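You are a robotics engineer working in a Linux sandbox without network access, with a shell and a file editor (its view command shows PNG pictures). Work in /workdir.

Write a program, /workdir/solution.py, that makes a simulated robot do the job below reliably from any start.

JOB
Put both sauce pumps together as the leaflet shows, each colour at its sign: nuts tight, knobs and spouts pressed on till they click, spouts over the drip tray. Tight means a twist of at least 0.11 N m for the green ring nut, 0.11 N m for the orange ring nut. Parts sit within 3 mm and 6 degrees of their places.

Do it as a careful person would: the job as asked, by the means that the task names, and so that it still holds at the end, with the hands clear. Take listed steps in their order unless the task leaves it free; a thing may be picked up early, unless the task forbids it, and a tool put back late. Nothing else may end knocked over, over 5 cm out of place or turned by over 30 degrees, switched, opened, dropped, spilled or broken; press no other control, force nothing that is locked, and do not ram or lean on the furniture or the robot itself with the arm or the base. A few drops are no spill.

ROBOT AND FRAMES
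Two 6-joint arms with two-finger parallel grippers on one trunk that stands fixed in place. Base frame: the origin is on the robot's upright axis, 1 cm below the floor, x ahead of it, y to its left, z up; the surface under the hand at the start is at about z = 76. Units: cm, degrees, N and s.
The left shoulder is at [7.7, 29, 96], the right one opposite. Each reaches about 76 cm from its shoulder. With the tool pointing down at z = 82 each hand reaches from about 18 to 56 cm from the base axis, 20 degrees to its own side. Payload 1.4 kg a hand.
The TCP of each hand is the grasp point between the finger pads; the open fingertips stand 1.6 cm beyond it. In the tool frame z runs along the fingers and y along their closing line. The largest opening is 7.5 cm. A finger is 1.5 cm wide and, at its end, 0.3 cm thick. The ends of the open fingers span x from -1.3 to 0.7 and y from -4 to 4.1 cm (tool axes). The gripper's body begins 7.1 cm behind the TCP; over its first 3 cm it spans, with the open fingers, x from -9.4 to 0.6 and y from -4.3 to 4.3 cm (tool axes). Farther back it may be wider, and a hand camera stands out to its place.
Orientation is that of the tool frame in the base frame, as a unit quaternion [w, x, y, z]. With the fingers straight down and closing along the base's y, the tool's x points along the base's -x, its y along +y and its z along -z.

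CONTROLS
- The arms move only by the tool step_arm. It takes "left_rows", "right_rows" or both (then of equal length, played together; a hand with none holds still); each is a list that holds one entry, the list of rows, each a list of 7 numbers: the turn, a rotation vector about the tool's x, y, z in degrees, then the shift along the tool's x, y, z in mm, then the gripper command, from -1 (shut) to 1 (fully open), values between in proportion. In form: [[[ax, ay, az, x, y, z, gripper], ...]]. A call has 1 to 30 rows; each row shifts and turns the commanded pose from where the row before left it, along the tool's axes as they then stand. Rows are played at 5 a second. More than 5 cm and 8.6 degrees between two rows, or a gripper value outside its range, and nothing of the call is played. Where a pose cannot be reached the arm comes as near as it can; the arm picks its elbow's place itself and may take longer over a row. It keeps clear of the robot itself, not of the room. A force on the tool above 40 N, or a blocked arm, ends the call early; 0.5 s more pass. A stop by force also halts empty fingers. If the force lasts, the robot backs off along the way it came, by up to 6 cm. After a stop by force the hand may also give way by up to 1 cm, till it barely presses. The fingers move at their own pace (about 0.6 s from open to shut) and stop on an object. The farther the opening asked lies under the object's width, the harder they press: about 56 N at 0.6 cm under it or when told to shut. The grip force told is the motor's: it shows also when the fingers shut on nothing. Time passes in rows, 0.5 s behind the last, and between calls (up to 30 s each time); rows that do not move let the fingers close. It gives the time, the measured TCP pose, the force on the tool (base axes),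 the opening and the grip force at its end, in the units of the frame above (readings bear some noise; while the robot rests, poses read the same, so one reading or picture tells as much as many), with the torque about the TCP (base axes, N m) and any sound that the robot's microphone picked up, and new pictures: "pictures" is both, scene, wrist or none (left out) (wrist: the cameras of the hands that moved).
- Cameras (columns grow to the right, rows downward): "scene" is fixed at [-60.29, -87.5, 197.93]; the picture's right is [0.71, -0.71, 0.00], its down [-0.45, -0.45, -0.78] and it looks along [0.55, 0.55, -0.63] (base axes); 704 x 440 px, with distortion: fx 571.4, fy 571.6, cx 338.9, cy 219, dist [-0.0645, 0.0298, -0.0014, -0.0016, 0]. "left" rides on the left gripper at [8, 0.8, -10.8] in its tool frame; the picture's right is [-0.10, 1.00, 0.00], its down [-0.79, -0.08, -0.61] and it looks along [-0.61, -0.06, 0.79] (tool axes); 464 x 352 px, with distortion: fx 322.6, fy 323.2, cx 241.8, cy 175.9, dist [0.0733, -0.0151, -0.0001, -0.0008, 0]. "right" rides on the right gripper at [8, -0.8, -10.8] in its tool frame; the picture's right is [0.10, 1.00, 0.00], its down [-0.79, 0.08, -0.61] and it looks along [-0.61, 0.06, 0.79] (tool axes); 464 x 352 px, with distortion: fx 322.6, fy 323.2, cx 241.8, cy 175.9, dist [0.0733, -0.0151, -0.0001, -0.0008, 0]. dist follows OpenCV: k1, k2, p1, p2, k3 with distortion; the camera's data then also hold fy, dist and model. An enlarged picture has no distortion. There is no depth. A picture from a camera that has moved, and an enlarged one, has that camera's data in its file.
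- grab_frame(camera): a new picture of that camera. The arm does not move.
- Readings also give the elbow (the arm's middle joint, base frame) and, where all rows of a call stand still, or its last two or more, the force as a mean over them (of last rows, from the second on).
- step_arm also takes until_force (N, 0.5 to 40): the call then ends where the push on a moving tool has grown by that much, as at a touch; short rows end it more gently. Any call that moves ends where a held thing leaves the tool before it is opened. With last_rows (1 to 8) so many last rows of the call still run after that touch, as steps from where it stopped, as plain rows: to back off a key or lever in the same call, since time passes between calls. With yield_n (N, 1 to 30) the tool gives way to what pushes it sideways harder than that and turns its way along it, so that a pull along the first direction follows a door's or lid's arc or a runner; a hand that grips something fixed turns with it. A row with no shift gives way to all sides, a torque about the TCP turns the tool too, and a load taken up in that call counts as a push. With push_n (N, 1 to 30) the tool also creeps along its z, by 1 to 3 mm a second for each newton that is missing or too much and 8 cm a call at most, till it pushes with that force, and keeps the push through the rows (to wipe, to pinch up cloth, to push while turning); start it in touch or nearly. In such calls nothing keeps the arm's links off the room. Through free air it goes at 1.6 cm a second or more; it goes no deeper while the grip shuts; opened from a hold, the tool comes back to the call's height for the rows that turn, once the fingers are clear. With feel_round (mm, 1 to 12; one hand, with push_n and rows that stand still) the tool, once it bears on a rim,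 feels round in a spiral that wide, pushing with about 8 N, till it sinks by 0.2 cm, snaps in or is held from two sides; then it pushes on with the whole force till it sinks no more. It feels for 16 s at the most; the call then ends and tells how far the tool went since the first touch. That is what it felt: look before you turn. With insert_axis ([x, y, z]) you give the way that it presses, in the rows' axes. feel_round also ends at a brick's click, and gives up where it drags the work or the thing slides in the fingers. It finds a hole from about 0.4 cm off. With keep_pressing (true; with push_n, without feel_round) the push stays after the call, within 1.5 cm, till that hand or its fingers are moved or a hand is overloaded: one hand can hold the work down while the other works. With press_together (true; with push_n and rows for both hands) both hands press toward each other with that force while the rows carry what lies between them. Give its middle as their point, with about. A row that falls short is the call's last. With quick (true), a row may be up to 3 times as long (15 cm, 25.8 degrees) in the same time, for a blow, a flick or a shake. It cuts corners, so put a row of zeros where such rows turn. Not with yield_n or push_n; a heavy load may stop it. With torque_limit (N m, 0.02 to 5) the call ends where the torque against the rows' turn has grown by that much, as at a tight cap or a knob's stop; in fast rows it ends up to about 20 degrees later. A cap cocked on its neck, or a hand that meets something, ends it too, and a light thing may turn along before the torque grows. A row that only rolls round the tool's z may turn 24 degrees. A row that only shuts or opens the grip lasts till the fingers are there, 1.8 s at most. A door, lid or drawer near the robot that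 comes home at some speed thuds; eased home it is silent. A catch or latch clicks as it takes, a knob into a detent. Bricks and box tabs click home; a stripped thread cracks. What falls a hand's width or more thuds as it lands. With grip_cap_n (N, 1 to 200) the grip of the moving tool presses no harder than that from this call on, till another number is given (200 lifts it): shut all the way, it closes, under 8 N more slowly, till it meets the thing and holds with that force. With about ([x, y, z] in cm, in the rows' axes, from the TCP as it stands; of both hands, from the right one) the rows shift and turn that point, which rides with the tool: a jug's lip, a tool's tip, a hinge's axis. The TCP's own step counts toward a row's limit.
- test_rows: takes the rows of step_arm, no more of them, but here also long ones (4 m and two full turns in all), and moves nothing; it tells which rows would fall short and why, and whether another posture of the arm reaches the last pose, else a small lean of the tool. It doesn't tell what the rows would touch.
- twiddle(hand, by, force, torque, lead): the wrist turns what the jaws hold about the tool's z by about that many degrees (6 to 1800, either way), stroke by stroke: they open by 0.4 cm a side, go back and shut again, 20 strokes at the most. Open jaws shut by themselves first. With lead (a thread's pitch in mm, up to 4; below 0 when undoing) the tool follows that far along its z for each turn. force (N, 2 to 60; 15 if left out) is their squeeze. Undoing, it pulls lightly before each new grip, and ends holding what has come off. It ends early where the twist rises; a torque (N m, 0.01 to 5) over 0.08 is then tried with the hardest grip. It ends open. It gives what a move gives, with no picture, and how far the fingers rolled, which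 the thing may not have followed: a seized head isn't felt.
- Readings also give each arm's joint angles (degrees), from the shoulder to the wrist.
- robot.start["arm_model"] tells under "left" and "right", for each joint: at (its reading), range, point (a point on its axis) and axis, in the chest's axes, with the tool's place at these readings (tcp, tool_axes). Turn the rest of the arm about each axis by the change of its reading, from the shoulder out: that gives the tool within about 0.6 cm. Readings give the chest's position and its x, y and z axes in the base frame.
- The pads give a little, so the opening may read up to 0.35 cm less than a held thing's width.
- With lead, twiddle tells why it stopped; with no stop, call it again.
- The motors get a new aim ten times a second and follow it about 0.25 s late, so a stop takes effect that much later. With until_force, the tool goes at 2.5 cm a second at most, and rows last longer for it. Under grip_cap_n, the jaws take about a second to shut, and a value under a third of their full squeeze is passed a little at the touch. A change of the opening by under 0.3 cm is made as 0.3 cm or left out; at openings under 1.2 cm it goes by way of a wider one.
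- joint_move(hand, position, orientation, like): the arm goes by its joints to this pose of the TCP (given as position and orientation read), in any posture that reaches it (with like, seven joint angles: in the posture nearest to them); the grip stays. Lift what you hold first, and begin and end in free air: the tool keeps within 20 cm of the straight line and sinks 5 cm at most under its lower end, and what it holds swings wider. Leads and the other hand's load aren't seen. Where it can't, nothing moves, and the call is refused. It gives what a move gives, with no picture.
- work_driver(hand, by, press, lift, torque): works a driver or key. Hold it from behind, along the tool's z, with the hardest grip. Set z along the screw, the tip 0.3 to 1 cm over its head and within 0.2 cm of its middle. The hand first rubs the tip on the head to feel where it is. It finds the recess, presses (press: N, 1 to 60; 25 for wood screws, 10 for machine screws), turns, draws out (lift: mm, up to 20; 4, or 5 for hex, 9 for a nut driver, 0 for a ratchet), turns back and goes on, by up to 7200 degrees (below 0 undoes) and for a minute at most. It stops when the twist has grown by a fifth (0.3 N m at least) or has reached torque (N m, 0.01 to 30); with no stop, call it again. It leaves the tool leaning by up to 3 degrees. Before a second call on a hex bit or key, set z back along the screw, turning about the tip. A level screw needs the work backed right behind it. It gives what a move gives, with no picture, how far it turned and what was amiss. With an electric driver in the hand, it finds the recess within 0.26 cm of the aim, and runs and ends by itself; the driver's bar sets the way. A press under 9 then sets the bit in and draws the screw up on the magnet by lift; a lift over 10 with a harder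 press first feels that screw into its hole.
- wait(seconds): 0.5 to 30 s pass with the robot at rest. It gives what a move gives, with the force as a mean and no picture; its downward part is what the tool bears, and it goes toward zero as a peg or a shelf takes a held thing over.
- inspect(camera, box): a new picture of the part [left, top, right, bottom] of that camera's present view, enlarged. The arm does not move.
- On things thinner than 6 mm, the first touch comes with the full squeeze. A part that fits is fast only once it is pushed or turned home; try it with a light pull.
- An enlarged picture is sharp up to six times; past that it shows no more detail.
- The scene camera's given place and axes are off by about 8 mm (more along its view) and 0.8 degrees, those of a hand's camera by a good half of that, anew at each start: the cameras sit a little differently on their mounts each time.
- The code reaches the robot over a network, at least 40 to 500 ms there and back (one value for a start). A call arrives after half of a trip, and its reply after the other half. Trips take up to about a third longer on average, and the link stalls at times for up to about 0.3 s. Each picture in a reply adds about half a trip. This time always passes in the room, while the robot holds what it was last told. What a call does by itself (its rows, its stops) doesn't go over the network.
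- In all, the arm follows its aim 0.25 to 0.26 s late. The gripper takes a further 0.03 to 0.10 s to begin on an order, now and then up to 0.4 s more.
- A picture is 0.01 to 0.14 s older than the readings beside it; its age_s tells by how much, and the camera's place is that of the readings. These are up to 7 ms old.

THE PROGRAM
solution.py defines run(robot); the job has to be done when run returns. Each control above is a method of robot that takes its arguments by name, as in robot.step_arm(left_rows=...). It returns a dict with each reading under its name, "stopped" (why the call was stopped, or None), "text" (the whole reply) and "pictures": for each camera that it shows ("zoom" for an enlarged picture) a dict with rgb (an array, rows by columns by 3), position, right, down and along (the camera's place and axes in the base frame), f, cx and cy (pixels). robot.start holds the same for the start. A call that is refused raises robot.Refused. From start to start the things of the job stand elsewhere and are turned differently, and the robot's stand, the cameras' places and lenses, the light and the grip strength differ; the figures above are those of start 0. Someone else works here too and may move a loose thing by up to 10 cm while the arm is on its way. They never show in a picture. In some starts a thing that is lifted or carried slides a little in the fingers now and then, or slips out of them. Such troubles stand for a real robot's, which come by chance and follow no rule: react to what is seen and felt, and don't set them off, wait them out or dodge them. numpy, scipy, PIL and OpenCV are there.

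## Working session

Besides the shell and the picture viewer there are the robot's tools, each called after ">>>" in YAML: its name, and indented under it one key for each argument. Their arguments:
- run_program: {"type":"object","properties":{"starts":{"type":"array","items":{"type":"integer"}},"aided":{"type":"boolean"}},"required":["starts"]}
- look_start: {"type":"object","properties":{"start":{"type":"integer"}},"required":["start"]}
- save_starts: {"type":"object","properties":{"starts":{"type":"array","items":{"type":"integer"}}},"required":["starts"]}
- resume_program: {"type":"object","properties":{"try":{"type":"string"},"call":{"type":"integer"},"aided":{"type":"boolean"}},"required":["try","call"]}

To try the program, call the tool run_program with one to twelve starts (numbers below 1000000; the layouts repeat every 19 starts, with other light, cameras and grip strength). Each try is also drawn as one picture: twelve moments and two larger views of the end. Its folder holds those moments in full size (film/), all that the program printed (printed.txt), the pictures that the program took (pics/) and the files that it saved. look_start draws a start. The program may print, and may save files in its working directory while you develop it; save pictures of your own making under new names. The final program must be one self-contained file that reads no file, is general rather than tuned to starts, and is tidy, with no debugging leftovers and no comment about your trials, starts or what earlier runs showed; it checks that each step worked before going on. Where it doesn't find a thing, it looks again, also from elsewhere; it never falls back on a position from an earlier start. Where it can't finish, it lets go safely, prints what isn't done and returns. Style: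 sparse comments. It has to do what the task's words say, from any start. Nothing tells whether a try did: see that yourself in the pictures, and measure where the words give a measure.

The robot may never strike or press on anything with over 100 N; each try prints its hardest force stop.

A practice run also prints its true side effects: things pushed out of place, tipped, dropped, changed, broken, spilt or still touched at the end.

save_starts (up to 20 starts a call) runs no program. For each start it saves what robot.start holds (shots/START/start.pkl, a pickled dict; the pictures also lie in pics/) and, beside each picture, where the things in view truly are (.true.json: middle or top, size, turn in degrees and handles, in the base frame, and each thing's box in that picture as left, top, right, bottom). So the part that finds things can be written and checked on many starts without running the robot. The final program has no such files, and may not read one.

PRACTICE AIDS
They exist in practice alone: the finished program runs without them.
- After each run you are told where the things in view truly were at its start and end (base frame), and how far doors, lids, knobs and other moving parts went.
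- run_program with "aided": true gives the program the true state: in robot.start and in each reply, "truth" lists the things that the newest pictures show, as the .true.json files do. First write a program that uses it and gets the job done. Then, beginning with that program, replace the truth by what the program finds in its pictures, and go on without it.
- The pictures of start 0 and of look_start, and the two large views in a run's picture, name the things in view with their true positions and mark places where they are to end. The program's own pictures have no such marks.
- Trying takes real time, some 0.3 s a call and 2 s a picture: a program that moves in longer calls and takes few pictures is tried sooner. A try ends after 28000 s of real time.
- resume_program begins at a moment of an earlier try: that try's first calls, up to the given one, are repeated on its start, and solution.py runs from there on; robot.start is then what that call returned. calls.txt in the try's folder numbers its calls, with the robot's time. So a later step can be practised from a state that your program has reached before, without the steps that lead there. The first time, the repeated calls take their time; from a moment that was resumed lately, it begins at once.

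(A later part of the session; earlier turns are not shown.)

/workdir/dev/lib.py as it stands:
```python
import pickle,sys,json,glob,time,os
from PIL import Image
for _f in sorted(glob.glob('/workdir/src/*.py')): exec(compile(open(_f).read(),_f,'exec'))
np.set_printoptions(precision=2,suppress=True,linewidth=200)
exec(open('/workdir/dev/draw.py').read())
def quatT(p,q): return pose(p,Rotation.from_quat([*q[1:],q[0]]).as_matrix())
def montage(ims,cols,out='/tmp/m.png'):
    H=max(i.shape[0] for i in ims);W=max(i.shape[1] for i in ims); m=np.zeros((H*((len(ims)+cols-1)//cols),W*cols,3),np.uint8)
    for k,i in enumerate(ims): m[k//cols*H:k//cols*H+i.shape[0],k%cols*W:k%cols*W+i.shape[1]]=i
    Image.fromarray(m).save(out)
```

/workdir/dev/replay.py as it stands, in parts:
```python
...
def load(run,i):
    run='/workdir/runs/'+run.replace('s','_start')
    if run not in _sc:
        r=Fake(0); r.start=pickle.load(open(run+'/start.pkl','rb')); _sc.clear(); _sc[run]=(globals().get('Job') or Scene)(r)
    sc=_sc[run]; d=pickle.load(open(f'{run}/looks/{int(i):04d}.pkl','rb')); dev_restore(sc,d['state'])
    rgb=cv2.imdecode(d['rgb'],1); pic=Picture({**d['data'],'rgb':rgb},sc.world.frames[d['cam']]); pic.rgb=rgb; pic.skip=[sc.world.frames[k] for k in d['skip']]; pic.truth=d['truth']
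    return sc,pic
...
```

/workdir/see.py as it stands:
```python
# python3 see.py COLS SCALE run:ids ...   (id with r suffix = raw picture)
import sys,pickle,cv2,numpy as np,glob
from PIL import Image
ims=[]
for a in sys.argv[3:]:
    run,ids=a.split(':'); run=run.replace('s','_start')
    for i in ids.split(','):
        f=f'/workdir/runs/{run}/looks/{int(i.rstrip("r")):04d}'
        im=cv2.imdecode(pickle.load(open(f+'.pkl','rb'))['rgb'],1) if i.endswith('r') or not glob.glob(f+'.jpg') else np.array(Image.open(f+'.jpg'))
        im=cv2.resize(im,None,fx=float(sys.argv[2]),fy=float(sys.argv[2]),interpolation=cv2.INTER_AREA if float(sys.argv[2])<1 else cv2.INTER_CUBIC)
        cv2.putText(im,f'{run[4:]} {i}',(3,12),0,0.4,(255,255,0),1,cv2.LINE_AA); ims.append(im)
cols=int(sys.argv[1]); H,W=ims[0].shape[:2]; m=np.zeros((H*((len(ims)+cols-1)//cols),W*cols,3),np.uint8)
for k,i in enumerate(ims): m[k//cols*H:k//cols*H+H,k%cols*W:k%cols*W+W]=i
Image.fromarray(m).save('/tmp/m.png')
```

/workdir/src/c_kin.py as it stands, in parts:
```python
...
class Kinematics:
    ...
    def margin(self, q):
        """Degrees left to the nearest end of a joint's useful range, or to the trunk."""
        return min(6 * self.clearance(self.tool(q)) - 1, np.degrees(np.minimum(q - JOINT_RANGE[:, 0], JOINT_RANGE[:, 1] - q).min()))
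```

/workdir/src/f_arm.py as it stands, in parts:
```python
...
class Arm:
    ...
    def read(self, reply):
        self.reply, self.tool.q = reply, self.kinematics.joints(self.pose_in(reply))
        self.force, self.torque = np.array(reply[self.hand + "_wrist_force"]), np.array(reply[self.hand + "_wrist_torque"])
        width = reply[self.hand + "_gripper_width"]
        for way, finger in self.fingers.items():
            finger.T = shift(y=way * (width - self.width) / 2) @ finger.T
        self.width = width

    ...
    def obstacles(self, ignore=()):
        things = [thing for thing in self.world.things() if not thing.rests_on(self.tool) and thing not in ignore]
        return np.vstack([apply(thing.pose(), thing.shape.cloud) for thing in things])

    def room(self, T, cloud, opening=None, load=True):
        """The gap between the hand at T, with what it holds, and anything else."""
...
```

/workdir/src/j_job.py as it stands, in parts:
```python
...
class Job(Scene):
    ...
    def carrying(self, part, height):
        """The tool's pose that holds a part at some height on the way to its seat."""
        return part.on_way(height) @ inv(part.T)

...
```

View /workdir/runs/044_start41/film.png

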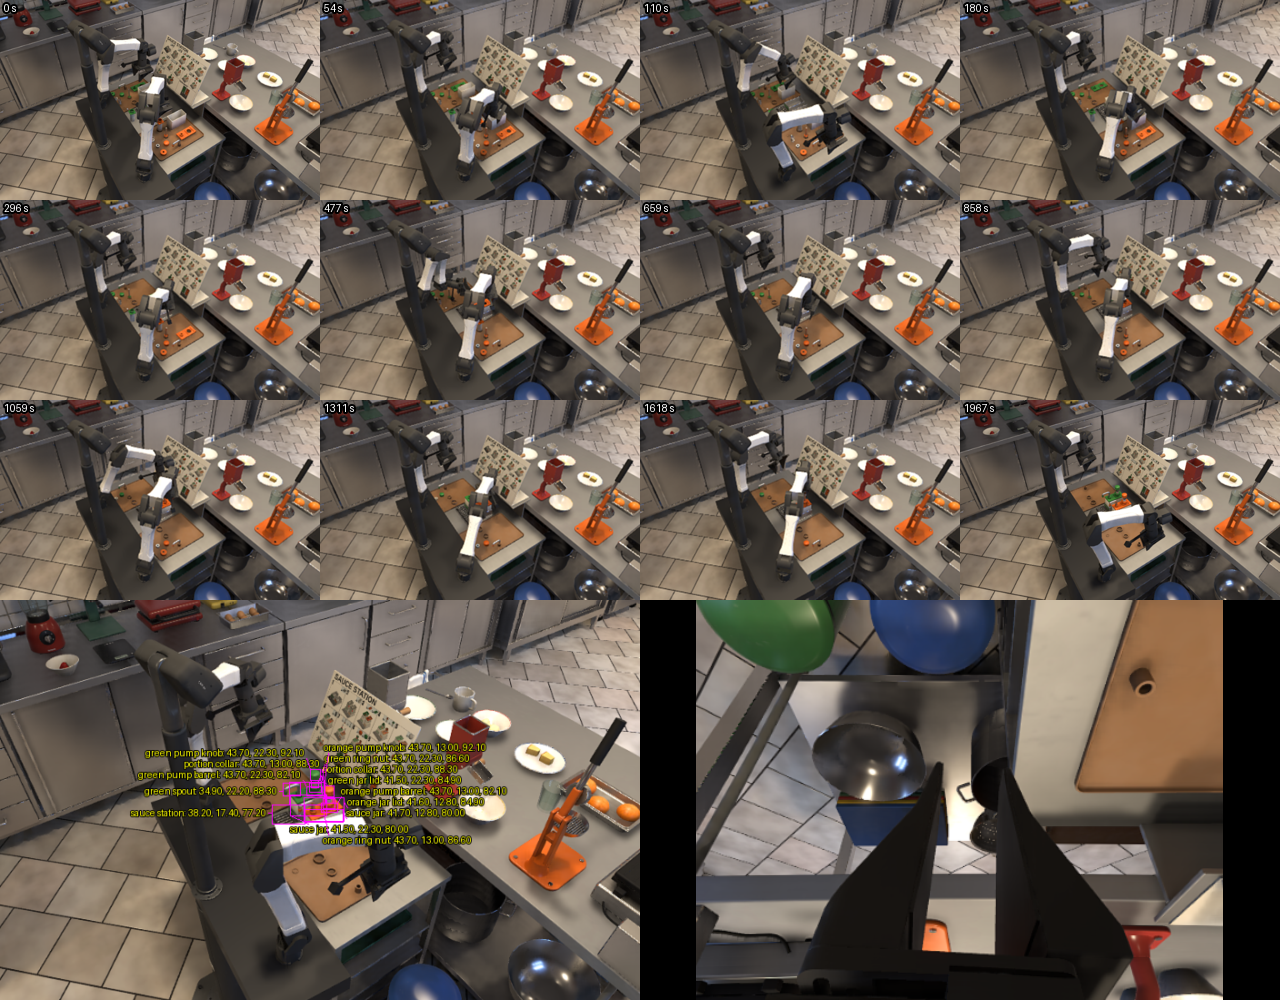

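```bash
cd /workdir && cp -r src src_044 && awk '/^== green barrel/,/^== green spring/' runs/044_start41/printed.txt | grep -v "^   look" | cut -c1-190
```

```text
== green barrel @call 190 t=348 real=363
   [191] test_rows: None ['every row is in reach']
  to_seat[191] green barrel left cost 7 lean 15 pad [0.  0.  9.4] goal [43.93 23.48 76.9 ] yaw 3.6 tilt 0.3
  travel[192] right to [ 28. -34. 102.] err [-0.06  0.01  0.42] q [-12. -12.  14.  79.   4. -13.]
   [193] test_rows: None ['every row is in reach']
  travel[194] left to [22.04 18.42 88.62] err [ 0.09  0.4  -0.05] q [-37. -18.  51.  42.   4. -15.]
  sees[195] green barrel True 0.78 [22.27 18.29 74.67] yaw -3.2 tilt 0.2
  settle[196] err [ 0.13 -0.03 -0.12] F [ 0.1 -0.2  0.8]
  sees[197] green barrel True 0.76 [22.27 18.31 74.68] yaw -2.9 tilt 0.2
  reach[198] left err [0.06 0.1  0.14] F [-0.2  0.4  0.6]
  grip[199] left (0, 30.0) width 2.85 F [ 0.3 -0.8  0.7] grip 29.1
   [200] step_arm: stopped in row 6 (left hand): the held thing left the tool; the commanded pose is now the measured one ['stopped in row 6 (left hand): the held thing left the tool; the co
Trouble: stopped in row 6 (left hand): the held thing left the tool; the commanded pose is now the measured one.
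  grip[201] left (2.4,) width 2.39 F [-0.3  0.3  0.7] grip 0.0
  move[202] left err [-0.01  0.09  0.02] F [ 0.1 -0.1 -0.9] M [ 0.01 -0.05 -0.02]
  move[203] right err [-0.05  0.05  0.33] F [-0.2 -0.1  1.2] M [0.04 0.03 0.02]
   [204] test_rows: None ['every row is in reach']
  travel[205] left to [24.3  38.27 99.59] err [-0.17  0.21 -0.38] q [ 24. -11.  20.  75.  -2.   3.]
  travel[207] left to [21.16 16.51 97.34] err [ 0.27 -0.15  0.26] q [-50.   7.  12.  85.   3.  16.]
  finds[209] green barrel False 0.00 0.04 [22.44 18.3  78.46] yaw -2.6 tilt 0.9
  travel[210] left to [22.64 17.03 97.33] err [-0.04  0.08 -0.  ] q [-30.   7.  13.  84.  -8. -21.]
  finds[212] green barrel False 0.00 0.02 [22.44 18.3  78.46] yaw -2.6 tilt 0.9
  finds[213] green barrel True 0.61 0.61 [23.81 20.42 75.89] yaw 98.4 tilt 75.6
  travel[214] left to [21.35 28.08 90.69] err [-0.04 -0.01 -0.11] q [-16. -16.  45.  61.  -2.  30.]
  finds[216] green barrel True 0.70 0.70 [23.76 20.2  76.05] yaw 42.0 tilt 79.2
   [217] test_rows: None ['every row is in reach']
  to_seat[217] green barrel left cost 65 lean 65 pad [0.  0.  9.3] goal [43.93 23.48 76.92] yaw -86.6 tilt 0.3
  move[220] left err [ 0.32  0.11 -0.09] F [ 0.1 -0.5  0.6] M [ 0.    0.05 -0.06]
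  travel[220] left to [23.17 29.6  84.14] err [ 0.32  0.11 -0.09] q [ 21.  18.  39.  64. -10. -81.]
  sees[221] green barrel True 0.68 [23.54 20.18 76.24] yaw 46.1 tilt 77.9
  settle[223] err [ 0.11  0.12 -0.11] F [-0.2 -0.1  0.7]
  sees[224] green barrel True 0.67 [23.52 20.17 76.29] yaw 46.5 tilt 77.9
  reach[225] left err [-0.13  0.04 -0.03] F [0.4 0.2 1. ]
  grip[226] left (0, 30.0) width 2.87 F [ 0.8 -0.8  2. ] grip 25.8
  move[227] left err [ 0.09  0.32 -0.2 ] F [-0.1  0.2 -1.1] M [ 0.03 -0.06  0.  ]
  travel[229] left to [43.27 24.18 97.32] err [ 0.01 -0.03 -0.23] q [  5.  -8.  45.  -1. -41.  25.]
  travel[230] right to [38.36  3.   98.22] err [ 0.07 -0.28 -0.83] q [ 42.  32. -25.  65.  13. -29.]
  likeliest[233] green barrel score 0.78 proof 0.81 station 0.80
  sight[233] green barrel 0.78 off [-2.73 -3.15 10.41] yaw 1.3 tilt 25.8 pad [-0.15 -0.14  9.42] lean 88.5
  settle[235] err [-0.06 -0.06 -0.03] F [-0.5 -1.   0.9]
  likeliest[237] green barrel score 0.76 proof 0.78 station 0.80
  sight[237] green barrel 0.76 off [0.12 0.03 8.33] yaw 0.3 tilt 0.4 pad [-0.16 -0.15  9.41] lean 88.5
  settle[240] err [ 0.01 -0.03  0.05] F [-0.1  0.5  0.1]
  likeliest[242] green barrel score 0.77 proof 0.80 station 0.80
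  sight[242] green barrel 0.77 off [ 0.05 -0.    8.43] yaw 0.2 tilt 0.3 pad [-0.17 -0.16  9.41] lean 88.5
  move[243] left err [-0.16 -0.07 -0.01] F [ 0.1 -1.  -0.5] M [-0.05 -0.04  0.06]
  work_in[243] True rise 6.94 goal 7.35 miss 0.17
   Mz 0.3 -0.03
  move[244] left err [ 0.22 -0.21  0.12] F [-6.   3.7 22.4] M [-0.15  0.15  0.3 ]
  work_in[244] True rise -0.15 goal 0.15 miss 0.69
  grip[245] left (4.2,) width 4.12 F [-2.5  2.2 19.7] grip 0.1
  move[246] left err [ 0.35 -0.37 -0.5 ] F [ 6.3 -1.2 13. ] M [-0.39  0.32  0.1 ]
  move[247] left err [-1.72 -0.17 -3.69] F [ 2.1 -0.2 -2.7] M [0.03 0.01 0.01]
  likeliest[249] green barrel score 0.77 proof 0.82 station 0.80
  check_seat[249] green barrel [-0.01  0.02  0.03] yaw -0.0 tilt 0.2
== orange barrel @call 249 t=477 real=535
  to_seat[249] orange barrel right cost 26 lean 40 pad [0.  0.  9.4] goal [44.26 13.96 76.96] yaw 3.8 tilt 0.2
  travel[250] left to [ 28.    43.18 102.  ] err [ 0.04  0.25 -0.48] q [29. -3.  8. 75. -8. 32.]
  travel[251] right to [33.7   1.42 88.95] err [ 0.11  0.   -0.1 ] q [46. 12. 30. 11.  4. -7.]
  sees[252] orange barrel True 0.72 [33.99  1.91 75.19] yaw 6.9 tilt 0.2
  settle[253] err [-0.1  -0.07 -0.27] F [-0.8 -0.6  0.5]
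  sees[254] orange barrel True 0.70 [34.01  1.91 75.18] yaw 7.2 tilt 0.2
  reach[255] right err [-0.21  0.06  0.  ] F [0.2 0.2 0.5]
  grip[256] right (0, 30.0) width 2.85 F [ 1.3 -0.4  1.8] grip 29.7
  move[257] right err [-0.26 -0.07 -0.05] F [-0.4 -1.  -1.1] M [-0.01 -0.05 -0.01]
  travel[258] right to [43.94 13.5  98.22] err [ 0.06 -0.13  0.08] q [ 47.  46. -44.  52.   1.  -4.]
  travel[259] left to [36.69 33.54 98.31] err [ 0.07 -0.29  0.09] q [ 10.   4.   9.  70. -26.  77.]
  likeliest[262] orange barrel score 0.75 proof 0.79 station 0.76
  sight[262] orange barrel 0.75 off [ 0.03 -0.2  11.07] yaw -0.7 tilt 1.2 pad [0.01 0.01 9.25] lean 40.2
  settle[266] err [-0.06  0.05 -0.04] F [ 1.2  1.1 -0.7]
  likeliest[268] orange barrel score 0.74 proof 0.78 station 0.76
  sight[268] orange barrel 0.74 off [-0.08  0.12  7.95] yaw 0.4 tilt 0.8 pad [0.01 0.03 9.51] lean 39.8
  settle[269] err [-0.    0.04 -0.14] F [ 2.4  1.2 -0.2]
  likeliest[271] orange barrel score 0.75 proof 0.77 station 0.76
  sight[271] orange barrel 0.75 off [-0.02  0.07  8.2 ] yaw 0.0 tilt 0.0 pad [0.02 0.04 9.51] lean 39.9
  move[272] right err [-0.06  0.01  0.06] F [ 2.8  2.6 -0.3] M [-0.06  0.02 -0.02]
  work_in[272] True rise 7.02 goal 7.35 miss 0.07
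  move[273] right err [-0.13  0.13  0.17] F [ 0.1 -0.2  2.2] M [-0.02  0.06  0.02]
  work_in[273] True rise -0.08 goal 0.15 miss 0.18
  grip[274] right (4.2,) width 4.24 F [ 0.4 -0.4  0.2] grip 0.1
  move[275] right err [0.06 0.27 0.22] F [-1.2 -0.5 -0.6] M [ 0.   -0.04 -0.03]
  likeliest[277] orange barrel score 0.68 proof 0.70 station 0.75
  check_seat[277] orange barrel [0.   0.05 0.01] yaw 0.4 tilt 0.1
== green ball @call 277 t=532 real=610
   [278] test_rows: None ['every row is in reach']
   [279] test_rows: None ['every row is in reach']
   [280] test_rows: None ['every row is in reach']
   [281] test_rows: None ['every row is in reach']
   [282] test_rows: None ["left hand would fall short: row 2, 3 (row 2: the arm would meet the robot's body; short by 3.1 cm and 0.0 degrees; another posture of the arm reaches the last pose
   [283] test_rows: None ['every row is in reach']
   [284] test_rows: None ["left hand would fall short: row 3 (row 3: the arm would meet the robot's body; short by 1.6 cm and 0.0 degrees; no clear posture reaches the last pose from here; i
   [285] test_rows: None ['every row is in reach']
   [286] test_rows: None ['every row is in reach']
   [287] test_rows: None ['every row is in reach']
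   [288] test_rows: None ['every row is in reach']
   [289] test_rows: None ['every row is in reach']
   [290] test_rows: None ["left hand would fall short: row 3 (row 3: the arm would meet the robot's body; short by 3.6 cm and 0.0 degrees; no clear posture reaches the last pose from here; i
   [291] test_rows: None ['every row is in reach']
   [292] test_rows: None ["left hand would fall short: row 2, 3 (row 2: the arm would meet the robot's body; short by 3.3 cm and 0.0 degrees; another posture of the arm reaches the last pose
   [293] test_rows: None ['every row is in reach']
   [294] test_rows: None ['every row is in reach']
   [295] test_rows: None ['every row is in reach']
   [296] test_rows: None ["left hand would fall short: row 3 (row 3: the arm would meet the robot's body; short by 1.1 cm and 0.0 degrees; no clear posture reaches the last pose from here; i
   [297] test_rows: None ['every row is in reach']
   [298] test_rows: None ['every row is in reach']
   [299] test_rows: None ['every row is in reach']
   [300] test_rows: None ['every row is in reach']
   [301] test_rows: None ['every row is in reach']
   [302] test_rows: None ['every row is in reach']
   [303] test_rows: None ['every row is in reach']
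   [304] test_rows: None ['every row is in reach']
   [305] test_rows: None ["left hand would fall short: row 1, 2, 3 (row 1: the arm would meet the robot's body; short by 0.4 cm and 1.0 degrees; another posture of the arm reaches the last p
   [306] test_rows: None ['every row is in reach']
   [307] test_rows: None ['every row is in reach']
   [308] test_rows: None ["left hand would fall short: row 3 (row 3: the arm would meet the robot's body; short by 1.5 cm and 0.0 degrees; no clear posture reaches the last pose from here; i
   [309] test_rows: None ['every row is in reach']
   [310] test_rows: None ["left hand would fall short: row 3 (row 3: the arm would meet the robot's body; short by 1.6 cm and 0.0 degrees; no clear posture reaches the last pose from here; i
   [311] test_rows: None ["left hand would fall short: row 3 (row 3: the arm would meet the robot's body; short by 3.5 cm and 0.0 degrees; another posture of the arm reaches the last pose)"]
   [312] test_rows: None ['every row is in reach']
   [313] test_rows: None ['every row is in reach']
   [314] test_rows: None ['every row is in reach']
   [315] test_rows: None ['every row is in reach']
   [316] test_rows: None ['every row is in reach']
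   [317] test_rows: None ['every row is in reach']
   [318] test_rows: None ['every row is in reach']
   [319] test_rows: None ['every row is in reach']
   [320] test_rows: None ['every row is in reach']
   [321] test_rows: None ["left hand would fall short: row 3 (row 3: the arm would meet the robot's body; short by 0.8 cm and 0.0 degrees; no clear posture reaches the last pose from here; i
   [322] test_rows: None ["left hand would fall short: row 3 (row 3: the arm would meet the robot's body; short by 1.1 cm and 0.0 degrees; no clear posture reaches the last pose from here; i
   [323] test_rows: None ['every row is in reach']
   [324] test_rows: None ['every row is in reach']
   [325] test_rows: None ["left hand would fall short: row 3 (row 3: the arm would meet the robot's body; short by 1.5 cm and 0.0 degrees; no clear posture reaches the last pose from here; i
   [326] test_rows: None ["left hand would fall short: row 3 (row 3: the arm would meet the robot's body; short by 3.5 cm and 0.0 degrees; no clear posture reaches the last pose from here; i
   [327] test_rows: None ['every row is in reach']
   [328] test_rows: None ['every row is in reach']
   [329] test_rows: None ['every row is in reach']
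   [330] test_rows: None ['every row is in reach']
   [331] test_rows: None ['every row is in reach']
   [332] test_rows: None ['every row is in reach']
   [333] test_rows: None ["left hand would fall short: row 3 (row 3: the arm would meet the robot's body; short by 0.6 cm and 0.0 degrees; no clear posture reaches the last pose from here; i
   [334] test_rows: None ['every row is in reach']
   [335] test_rows: None ["left hand would fall short: row 3 (row 3: the arm would meet the robot's body; short by 3.1 cm and 0.0 degrees; another posture of the arm reaches the last pose)"]
   [336] test_rows: None ['every row is in reach']
   [337] test_rows: None ['every row is in reach']
   [338] test_rows: None ['every row is in reach']
   [339] test_rows: None ['every row is in reach']
   [340] test_rows: None ['every row is in reach']
   [341] test_rows: None ['every row is in reach']
   [342] test_rows: None ["left hand would fall short: row 3 (row 3: the arm would meet the robot's body; short by 1.4 cm and 0.0 degrees; no clear posture reaches the last pose from here; i
   [343] test_rows: None ["left hand would fall short: row 3 (row 3: the arm would meet the robot's body; short by 1.5 cm and 0.0 degrees; no clear posture reaches the last pose from here; i
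   [344] test_rows: None ['every row is in reach']
  to_seat[344] green ball left cost 84 lean 25 pad [0.   0.   1.52] goal [43.6  23.3  87.02] yaw 78.6 tilt 0.4
  travel[345] right to [ 28. -34. 102.] err [ 0.04 -0.17 -0.12] q [-13. -11.  14.  78.   4. -14.]
   [346] test_rows: None ['every row is in reach']
  move[348] left err [-0.25  0.06  0.07] F [-0.8  0.5  0.7] M [-0.02  0.04 -0.02]
  travel[348] left to [23.04 29.21 80.92] err [-0.25  0.06  0.07] q [  6.  -7.  63.  38. -26. 100.]
  sees[349] green ball False 0.19 [23.04 28.79 75.13] yaw 0.0 tilt 0.0
  travel[350] left to [24.14 38.13 99.58] err [-0.16  0.2  -0.18] q [ 24. -10.  20.  76.  -2.   3.]
  travel[352] left to [21.3  27.49 97.33] err [-0.03  0.01  0.02] q [-12.  -3.  23.  84.  -1.   3.]
  finds[354] green ball False 0.00 0.00 [23.36 29.15 75.15] yaw -0.0 tilt 0.0
  finds[355] green ball True 0.71 0.71 [22.57 30.25 75.18] yaw -0.0 tilt 0.0
  travel[356] left to [22.22 30.67 89.64] err [ 0.13  0.2  -0.1 ] q [ 1. -1. 38. 63. -1.  3.]
  finds[358] green ball True 0.64 0.64 [22.57 30.26 75.17] yaw -0.0 tilt 0.0
Trouble: the green ball was not where it had been.
  move[359] left err [ 0.08  0.15 -0.09] F [ 0.  -0.2  1.2] M [-0.02 -0.06 -0.03]
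  move[360] right err [ 0.04 -0.04 -0.11] F [-0.9 -0.5 -0.9] M [-0.03  0.04  0.  ]
   [361] test_rows: None ['every row is in reach']
   [362] test_rows: None ['every row is in reach']
   [363] test_rows: None ['every row is in reach']
   [364] test_rows: None ["left hand would fall short: row 1, 2, 3 (row 1: the arm would meet the robot's body; short by 0.8 cm and 3.0 degrees; another posture of the arm reaches the last p
   [365] test_rows: None ["left hand would fall short: row 1, 2, 3 (row 1: the arm would meet the robot's body; short by 1.1 cm and 3.0 degrees; another posture of the arm reaches the last p
   [366] test_rows: None ['every row is in reach']
   [367] test_rows: None ['every row is in reach']
  to_seat[367] green ball left cost 37 lean 0 pad [0.   0.   1.22] goal [43.57 23.31 87.04] yaw -56.4 tilt 0.4
  move[369] left err [ 0.04 -0.02  0.1 ] F [-0.1 -0.7  1.6] M [-0.04  0.04 -0.02]
  travel[369] left to [22.57 30.26 81.06] err [ 0.04 -0.02  0.1 ] q [  9.  -1.  58.  33.  -1. -34.]
  sees[370] green ball True 0.64 [22.64 30.33 75.3 ] yaw -0.0 tilt 0.0
  settle[371] err [-0.09 -0.07  0.  ] F [-0.6 -1.2  1.2]
  sees[372] green ball True 0.70 [22.67 30.34 75.29] yaw -0.0 tilt 0.0
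  reach[373] left err [-0.1   0.06 -0.05] F [-0.8 -1.3  0.8]
  grip[374] left (0, 15) width 1.46 F [-0.8 -0.3  0. ] grip 16.5
  move[375] left err [0.03 0.18 0.07] F [ 0.1 -0.1 -0.8] M [ 0.01 -0.03  0.03]
   [376] test_rows: None ['every row is in reach']
  move[378] left err [ 0.45 -0.19  0.2 ] F [0.2 0.6 0.6] M [-0.03  0.    0.04]
  travel[378] left to [43.66 23.27 89.94] err [ 0.45 -0.19  0.2 ] q [-12.  37. -17.  70.  -0.   3.]
  travel[379] right to [37.41  0.85 96.3 ] err [ 0.18  0.06 -0.21] q [ 39.  18.   1.  43.  18. -30.]
  likeliest[382] green ball score 0.25 proof 0.25 station 0.79
  sight[382] green ball 0.25 off [ 0.29  0.1  10.34] yaw -0.6 tilt 0.9 pad [0.1  0.11 1.1 ] lean 0.2
  settle[384] err [-0.02 -0.07  0.  ] F [ 0.4 -0.9  0.9]
  likeliest[386] green ball score 0.23 proof 0.26 station 0.79
  sight[386] green ball 0.23 off [ 0.04 -0.04  9.56] yaw -0.0 tilt 0.1 pad [0.11 0.12 1.1 ] lean 0.2
  move[387] left err [ 0.11 -0.07  0.15] F [-0.2 -0.6  1. ] M [-0.04  0.03  0.  ]
  work_in[387] True rise 9.35 goal 9.60 miss 0.14
   [388] step_arm: None ['heard: thud']
  grip[388] left (2.8000000000000003,) width 2.77 F [0.  0.2 0.4] grip 0.1
  move[389] left err [-0.05  0.11  0.06] F [ 0.  -0.1 -0.8] M [ 0.01 -0.02  0.03]
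  sees[390] green ball False 0.25 [43.6  23.46 86.47] yaw 3.6 tilt 0.1
  check_seat[390] green ball [0. 0. 0.] yaw -0.0 tilt 0.0
== orange ball @call 390 t=614 real=705
  to_seat[390] orange ball right cost 24 lean 35 pad [0.   0.   1.22] goal [44.24 14.11 87.03] yaw -25.5 tilt 0.2
  travel[391] left to [ 28.    43.19 102.  ] err [-0.06 -0.13 -0.09] q [29. -4.  9. 75. -8. 31.]
  travel[392] right to [26.57 -0.97 80.94] err [ 0.16 -0.1   0.19] q [ 49.  14.  45.   2.  15. -24.]
  sees[393] orange ball False 0.00 [26.72 -0.42 75.23] yaw 0.0 tilt 0.0
  travel[394] right to [30.71 -8.99 99.62] err [-0.16  0.07 -0.14] q [39. 17. -9. 81.  1. -4.]
   [396] test_rows: None ['every row is in reach']
  travel[397] right to [21.21 -5.53 96.54] err [ 0.15 -0.07  0.12] q [56.  8.  8. 72.  1. -6.]
  finds[399] orange ball True 0.70 0.70 [26.74 -0.35 75.24] yaw 0.0 tilt 0.0
  travel[400] right to [26.41 -7.82 87.66] err [ 0.01  0.09 -0.08] q [ 44.   4.  34.  39.  14. -41.]
  finds[402] orange ball False 0.00 0.44 [26.73 -0.35 75.23] yaw 0.0 tilt 0.0
   [403] test_rows: None ['every row is in reach']
  travel[404] right to [21.85 -2.45 88.77] err [-0.04 -0.22  0.09] q [57. 13. 20. 53. -5. 34.]
  finds[406] orange ball True 0.68 0.68 [26.7  -0.41 75.3 ] yaw 0.0 tilt 0.0
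Trouble: the orange ball was not where it had been.
  move[407] left err [-0.12  0.02 -0.13] F [ 0.9  0.3 -0.3] M [ 0.02 -0.05  0.  ]
  move[408] right err [-0.03 -0.13 -0.01] F [-1.1 -2.4 -1. ] M [ 0.   -0.03 -0.02]
   [409] test_rows: None ['left hand would fall short: row 1, 2, 3 (row 1: the arm would meet the other arm; short by 13.2 cm and 25.0 degrees; no clear posture reaches the last pose from he
  to_seat[409] orange ball right cost 53 lean 30 pad [0.   0.   1.22] goal [44.26 14.   87.02] yaw -10.9 tilt 0.2
  move[411] right err [-0.15 -0.18 -0.2 ] F [-0.3  0.6  0.8] M [-0.08  0.02 -0.03]
  travel[411] right to [26.45 -0.84 81.05] err [-0.15 -0.18 -0.2 ] q [52. 16. 41.  7.  5. -9.]
  sees[412] orange ball False 0.00 [26.7  -0.41 75.3 ] yaw 0.0 tilt 0.0
  travel[413] right to [30.65 -9.02 99.6 ] err [-0.13  0.19  0.08] q [ 39.  17. -10.  81.   1.  -4.]
   [415] test_rows: None ['every row is in reach']
  travel[416] right to [21.18 -5.54 96.52] err [ 0.27  0.1  -0.03] q [56.  9.  8. 72.  1. -6.]
  finds[418] orange ball True 0.65 0.65 [26.67 -0.45 75.3 ] yaw 0.0 tilt 0.0
  travel[419] right to [26.34 -7.93 87.71] err [ 0.02 -0.19  0.05] q [ 43.   4.  34.  40.  14. -42.]
  finds[421] orange ball False 0.00 0.39 [26.67 -0.45 75.3 ] yaw 0.0 tilt 0.0
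   [422] test_rows: None ['every row is in reach']
  travel[423] right to [21.77 -2.56 88.82] err [-0.04 -0.03  0.04] q [57. 13. 19. 53. -5. 34.]
  finds[425] orange ball True 0.70 0.70 [26.66 -0.46 75.32] yaw 0.0 tilt 0.0
Trouble: the orange ball was not where it had been.
  move[426] left err [-0.13  0.02 -0.13] F [ 0.7 -0.1  0.6] M [ 0.04 -0.03  0.  ]
  move[427] right err [-0.05 -0.02  0.02] F [-1.1 -0.7 -1.1] M [ 0.03 -0.02  0.  ]
   [428] test_rows: None ['left hand would fall short: row 1, 2, 3 (row 1: the arm would meet the other arm; short by 13.1 cm and 25.0 degrees; no clear posture reaches the last pose from he
   [429] test_rows: None ['left hand would fall short: row 1, 2, 3 (row 1: the arm would meet the other arm; short by 12.4 cm and 20.0 degrees; no clear posture reaches the last pose from he
  to_seat[429] orange ball right cost 57 lean 30 pad [0.   0.   1.22] goal [44.26 13.96 87.02] yaw -40.9 tilt 0.3
  travel[430] right to [26.66 -0.96 81.08] err [-0.04 -0.01 -0.12] q [ 48.  18.  36.  15.  21. -40.]
  sees[431] orange ball True 0.43 [26.73 -0.56 75.24] yaw 0.0 tilt 0.0
  settle[432] err [-0.03 -0.04 -0.09] F [ 0.9  0.2 -0.1]
  sees[433] orange ball True 0.38 [26.7  -0.57 75.26] yaw 0.0 tilt 0.0
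  reach[436] right err [-0.1   0.02  0.02] F [0.5 0.7 1.3]
  grip[437] right (0, 15) width 1.46 F [ 0.3 -0.7  0.8] grip 16.0
  move[438] right err [-0.1   0.14 -0.11] F [ 0.9 -0.1 -0.5] M [ 0.02 -0.04  0.03]
  move[440] right err [ 0.15 -0.09 -0.48] F [ 3.9  3.2 -1. ] M [-0.03  0.04 -0.01]
  travel[440] right to [43.99 13.63 90.2 ] err [ 0.15 -0.09 -0.48] q [ 47.  59. -53.  58.   2.  -4.]
  travel[441] left to [ 30.54  29.83 100.24] err [ 0.06  0.24 -0.03] q [  5. -15.  22.  65. -21.  49.]
  likeliest[444] orange ball score 0.19 proof 0.20 station 0.77
  sight[444] orange ball 0.19 off [ 0.4  -0.21  9.89] yaw -0.1 tilt 0.8 pad [-0.01  0.1   1.2 ] lean 30.1
  settle[447] err [-0.16 -0.05  0.05] F [ 0.4  1.3 -1.4]
  likeliest[449] orange ball score 0.23 proof 0.26 station 0.77
  sight[449] orange ball 0.23 off [-0.09 -0.23  9.76] yaw -0.1 tilt 0.2 pad [-0.01  0.09  1.21] lean 30.1
  settle[450] err [-0.06 -0.05 -0.25] F [ 1.9  0.2 -0.5]
  likeliest[452] orange ball score 0.25 proof 0.28 station 0.77
  sight[452] orange ball 0.25 off [-0.02 -0.07  9.4 ] yaw 0.1 tilt 0.2 pad [-0.    0.09  1.21] lean 30.1
  move[453] right err [-0.03  0.04  0.45] F [-1.3 -1.3 -0.3] M [ 0.   -0.03  0.05]
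  bear[454] (1.8, 0, 0) d [-0.4 -0.2 -0.2] F [0.9 1.6 0.1] M [ 0.02 -0.01  0.01]
  work_in[454] True rise 8.86 goal 9.60 miss 0.44
  grip[455] right (2.8000000000000003,) width 2.77 F [ 0.  -0.9 -0.9] grip 0.0
  move[456] right err [-0.3   0.22  0.35] F [ 0.7  0.1 -0.2] M [-0.01 -0.02  0.01]
  sees[457] orange ball False 0.00 [44.3  13.88 86.46] yaw 3.7 tilt 0.1
  check_seat[457] orange ball [0. 0. 0.] yaw -0.0 tilt 0.0
== green spring @call 457 t=742 real=856
```

```bash
cd /workdir && ls runs/044_start41 runs/044_start41/pics | head -30; sed -n 1,12p runs/044_start41/calls.txt | cut -c1-400; du -sh runs; df -h /workdir | tail -1; cat src/d_vision.py; python3 see.py 3 0.9 044s41:393r,412r,431r,402r,349r,242r
```

```text
runs/044_start41:
calls.txt
cp
film
film.png
looks
pics
printed.txt
solution.py
start.pkl

runs/044_start41/pics:
000_left.json
000_left.png
000_right.json
000_right.png
000_scene.json
000_scene.png
005_zoom.json
005_zoom.png
007_zoom.json
007_zoom.png
010_zoom.json
010_zoom.png
012_zoom.json
012_zoom.png
015_zoom.json
015_zoom.png
017_zoom.json
017_zoom.png
1 1.5 s step_arm
2 3.9 s step_arm
3 6.2 s step_arm
4 6.2 s inspect
5 9.8 s step_arm
6 9.9 s inspect
7 13.5 s step_arm
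8 13.5 s inspect
9 18.3 s step_arm
10 18.3 s inspect
11 21.5 s step_arm
12 21.5 s inspect
5.6G	runs
/dev/vda        252G  7.0G   75G   9% /


# ---------------------------------------------------------------- pictures

def blur(image, sigma):
    return cv2.GaussianBlur(image.astype(np.float32), (0, 0), sigma)


def bar(way, length, width):
    half = int(length / 2) + 2
    grid = np.mgrid[-half:half + 1, -half:half + 1].T @ [way, way[::-1] * [1, -1]]
    return np.uint8((np.abs(grid) <= np.maximum([length / 2, width / 2], [1.5, 0.5])).all(-1))


def pixels_at(image, where):
    return cv2.remap(image, where.astype(np.float32), None, cv2.INTER_LINEAR)


class Picture:
    def __init__(self, data, camera, skip=()):
        self.camera, self.skip, self.f, self.centre = camera, skip, data["f"], np.array([data["cx"], data["cy"]])
        rgb = blur(np.asarray(data["rgb"]), 0.8)
        self.size = np.array(rgb.shape[1::-1])
        self.whiteness = np.log(rgb.min(-1) + 20)
        self.chroma = np.log((rgb[..., ::2] + 8) / (rgb[..., 1:2] + 8))
        mixed = rgb @ np.float32([[0.33, 0.9, 0.3], [0.34, -0.9, 0.3], [0.33, 0, -0.6]])
        self.brightness = mixed[..., 0] + 30
        level = 32 * blur(self.brightness, 8)[..., None]
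        self.gx, self.gy = cv2.Scharr(mixed, -1, 1, 0) / level, cv2.Scharr(mixed, -1, 0, 1) / level
        self.grain = max(0.005, 2 * np.percentile(norm(self.gx), 30))

    def project(self, points):
        return points[..., :2] / np.maximum(points[..., 2:], 0.1) * self.f + self.centre

    def rays(self, pixels):
        return unit(np.c_[(pixels - self.centre) / self.f, np.ones(len(pixels))])

    def holds(self, pixels):
        return ((pixels > 4) & (pixels < self.size - 5)).all(-1)

    def crossings(self, pixel, normal, sigma, materials, shade):
        """The likeliest edges along each normal: their offsets and how well they suit."""
        reach = int(2.5 * sigma.max()) + 3
        steps = np.arange(-reach, reach + 1)
        line = pixel[:, None] + steps[:, None] * normal[:, None]
        tangent = normal[:, None, ::-1] * [-1, 1]
        gx, gy = (sum(pixels_at(g, line + k * tangent) for k in (-1.5, 0, 1.5)) / 3 for g in (self.gx, self.gy))
        nx, ny = np.float32(normal.T[:, :, None, None])
        across = gx * nx + gy * ny
        strength, askew = norm(across), norm(gy * nx - gx * ny)[:, 1:-1]
        before, here, after = strength[:, :-2], strength[:, 1:-1], strength[:, 2:]
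        quality = ((here > before) & (here >= after) & (askew < 0.5 * here)) * np.sqrt(np.clip((here - self.grain) / 0.04, 0, 1))
        quality *= np.where(shade[:, None] * across[:, 1:-1, 0] < 0, 0.2, 1)

        seen = [pixels_at(self.chroma, line[:, 1:-1] + k * normal[:, None]) for k in (-2.5, 2.5)]
        due = CHROMA[materials][:, :, None]
        contrast = norm(due[1] - due[0])
        step = norm(seen[1] - seen[0] - 0.8 * (due[1] - due[0])) / (0.18 + np.where(contrast, 0.3 * contrast, 0.6 * norm(due[0])))
        misfit = sum(np.nan_to_num(m) ** 2 for m in (step, norm(seen[0] - due[0]) / 0.45, norm(seen[1] - due[1]) / 0.45))
        quality *= np.exp(-misfit / 2)

        offset = steps[1:-1] + np.clip(0.5 * (before - after) / (before - 2 * here + after - 1e-9), -0.5, 0.5)
        best = np.argsort(-quality * np.exp(-(offset / sigma[:, None]) ** 2 / 4), axis=1)[:, :5]
        return np.take_along_axis(offset, best, 1), np.take_along_axis(quality, best, 1)

    def coils(self, axis):
        """The same view, with edges only round the patches where fine wires cross an axis (given in pixels a cm)."""
        def filtered(image, operation, length, width):
            return cv2.morphologyEx(image, operation, bar(unit(axis), length * norm(axis), width * norm(axis)))

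        fine = np.log(filtered(self.brightness, cv2.MORPH_CLOSE, 0.42, 0) / filtered(self.brightness, cv2.MORPH_OPEN, 0.42, 0))
        patches = np.clip((fine - 0.025 - 1.5 * np.percentile(fine, 30)) / 0.08, 0, 1)
        patches = blur(filtered(filtered(patches, cv2.MORPH_CLOSE, 0.45, 0.1), cv2.MORPH_OPEN, 0.65, 0.25), 1)
        view = copy.copy(self)
        view.gx, view.gy = (cv2.Scharr(np.dstack([patches] * 3), -1, *order) / 220 for order in ((1, 0), (0, 1)))
        return view

    def glitters(self, outline):
        """Whether polished metal shows inside an outline."""
        mask = cv2.fillConvexPoly(np.zeros(self.whiteness.shape, np.uint8), cv2.convexHull(np.int32(outline)), 1) > 0
        white, chroma = self.whiteness[mask], self.chroma[mask]
        usual, bright = np.percentile(white, [40, 96])
        return bright - usual > 0.25 and norm(chroma[white >= bright].mean(0)) < 0.25

    def evidence(self, tolerance):
        """Maps of how much each pixel speaks for each material, then for edges of eight directions."""
        maps = [blur(np.nan_to_num(np.exp(-(norm(self.chroma - c) / 0.3) ** 2)), tolerance) for c in CHROMA]
        streaks = [cv2.morphologyEx(self.whiteness, cv2.MORPH_OPEN, bar(way[:2], 23, 0)) for way in ring(1, 0, 48)[:24]]
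        glints = np.clip(4 * (self.whiteness - np.max(streaks, 0)), 0, 1) * maps[GREY]
        maps[SHINY] = blur(cv2.dilate(glints, np.ones((7, 7))), tolerance)
        for a in np.arange(8) * np.pi / 8:
            edge = norm(self.gx * np.cos(a) + self.gy * np.sin(a)) - 1.5 * norm(self.gy * np.cos(a) - self.gx * np.sin(a))
            edge = np.clip((edge - self.grain) / 0.03, 0, 1)
            maps.append(np.hypot(1, 0.8 * tolerance) * (blur(edge, tolerance) - 0.7 * blur(edge, 4 * tolerance + 3)))
        return np.array(maps)
```

View /tmp/m.png

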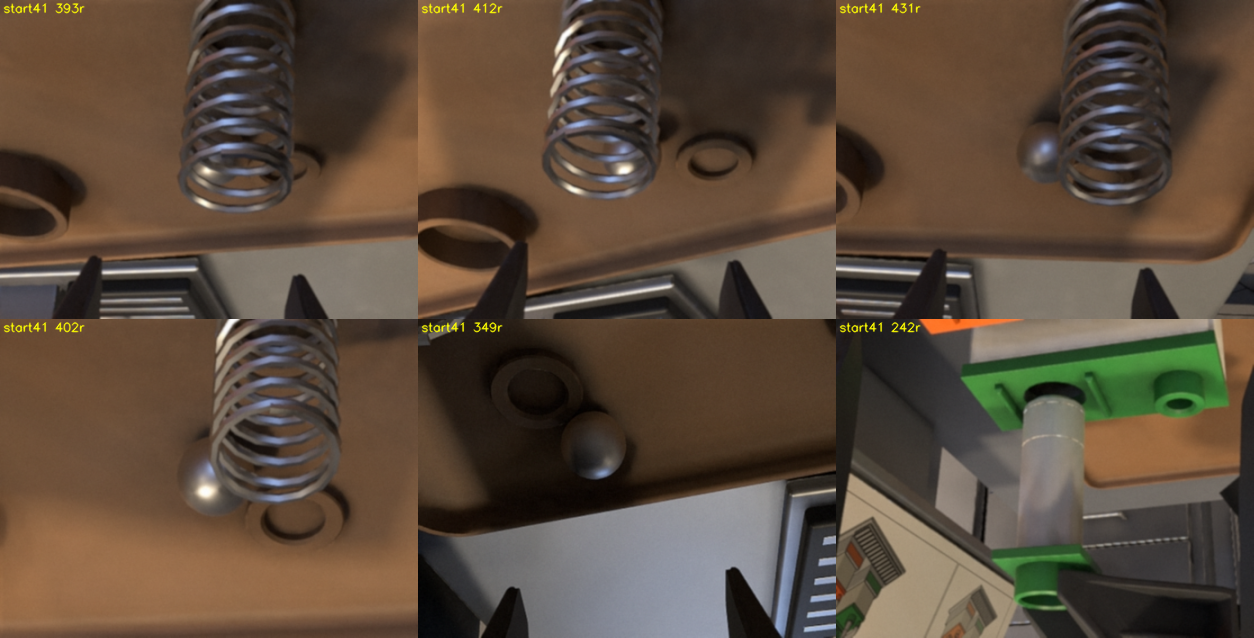

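```bash
cd /workdir && cat dev/replay.py | head -50; cat > /tmp/t.py <<'E'
exec(open('/workdir/dev/replay.py').read())
sc,pic,*_=load('044s41',242)
part=sc.parts[4]; cloud=part.arm.obstacles()
for h in np.arange(-0.25,2.5,0.3): print(round(h,2), round(part.arm.room(sc.carrying(part,h),cloud,load=False),2), round(part.arm.margin(sc.carrying(part,h))))
E
python3 /tmp/t.py
```

```text
exec(open('/workdir/dev/lib.py').read()); exec(open('/workdir/dev/fake.py').read())
_h=open('/workdir/dev/hooks.py').read()
class DEV: calls=0
exec(_h[_h.index('def dev_state'):_h.index('_pi=Picture')]); exec(_h[_h.index('def short'):_h.index('_acc=')]); exec(_h[_h.index('def pp('):_h.index('def dev_wrap')])
_sc={}
def load(run,i):
    run='/workdir/runs/'+run.replace('s','_start')
    if run not in _sc:
        r=Fake(0); r.start=pickle.load(open(run+'/start.pkl','rb')); _sc.clear(); _sc[run]=(globals().get('Job') or Scene)(r)
    sc=_sc[run]; d=pickle.load(open(f'{run}/looks/{int(i):04d}.pkl','rb')); dev_restore(sc,d['state'])
    rgb=cv2.imdecode(d['rgb'],1); pic=Picture({**d['data'],'rgb':rgb},sc.world.frames[d['cam']]); pic.rgb=rgb; pic.skip=[sc.world.frames[k] for k in d['skip']]; pic.truth=d['truth']
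    return sc,pic
def looks(run): return sorted(int(f[-8:-4]) for f in glob.glob('/workdir/runs/'+run.replace('s','_start')+'/looks/*.pkl'))
def loadcp(run,i):
    sc,_=load(run,looks(run)[0]); dev_restore(sc,pickle.load(open('/workdir/runs/'+run.replace('s','_start')+f'/cp/{i:04d}.pkl','rb'))['state']); return sc
def why(sc,arm,T,opening=None,ignore=()):
    return {th.name:round(float(r),2) for th in sc.world.things() if not th.rests_on(arm.tool) and th not in ignore for r in [arm.room(T,apply(th.pose(),th.shape.cloud),opening)] if r<0.7}
-0.25 -0.32 -15
0.05 -0.11 -14
0.35 0.1 -13
0.65 0.25 -12
0.95 0.46 -11
1.25 0.66 -10
1.55 0.87 -9
1.85 1.16 -8
2.15 1.35 -7
2.45 1.35 -6
```

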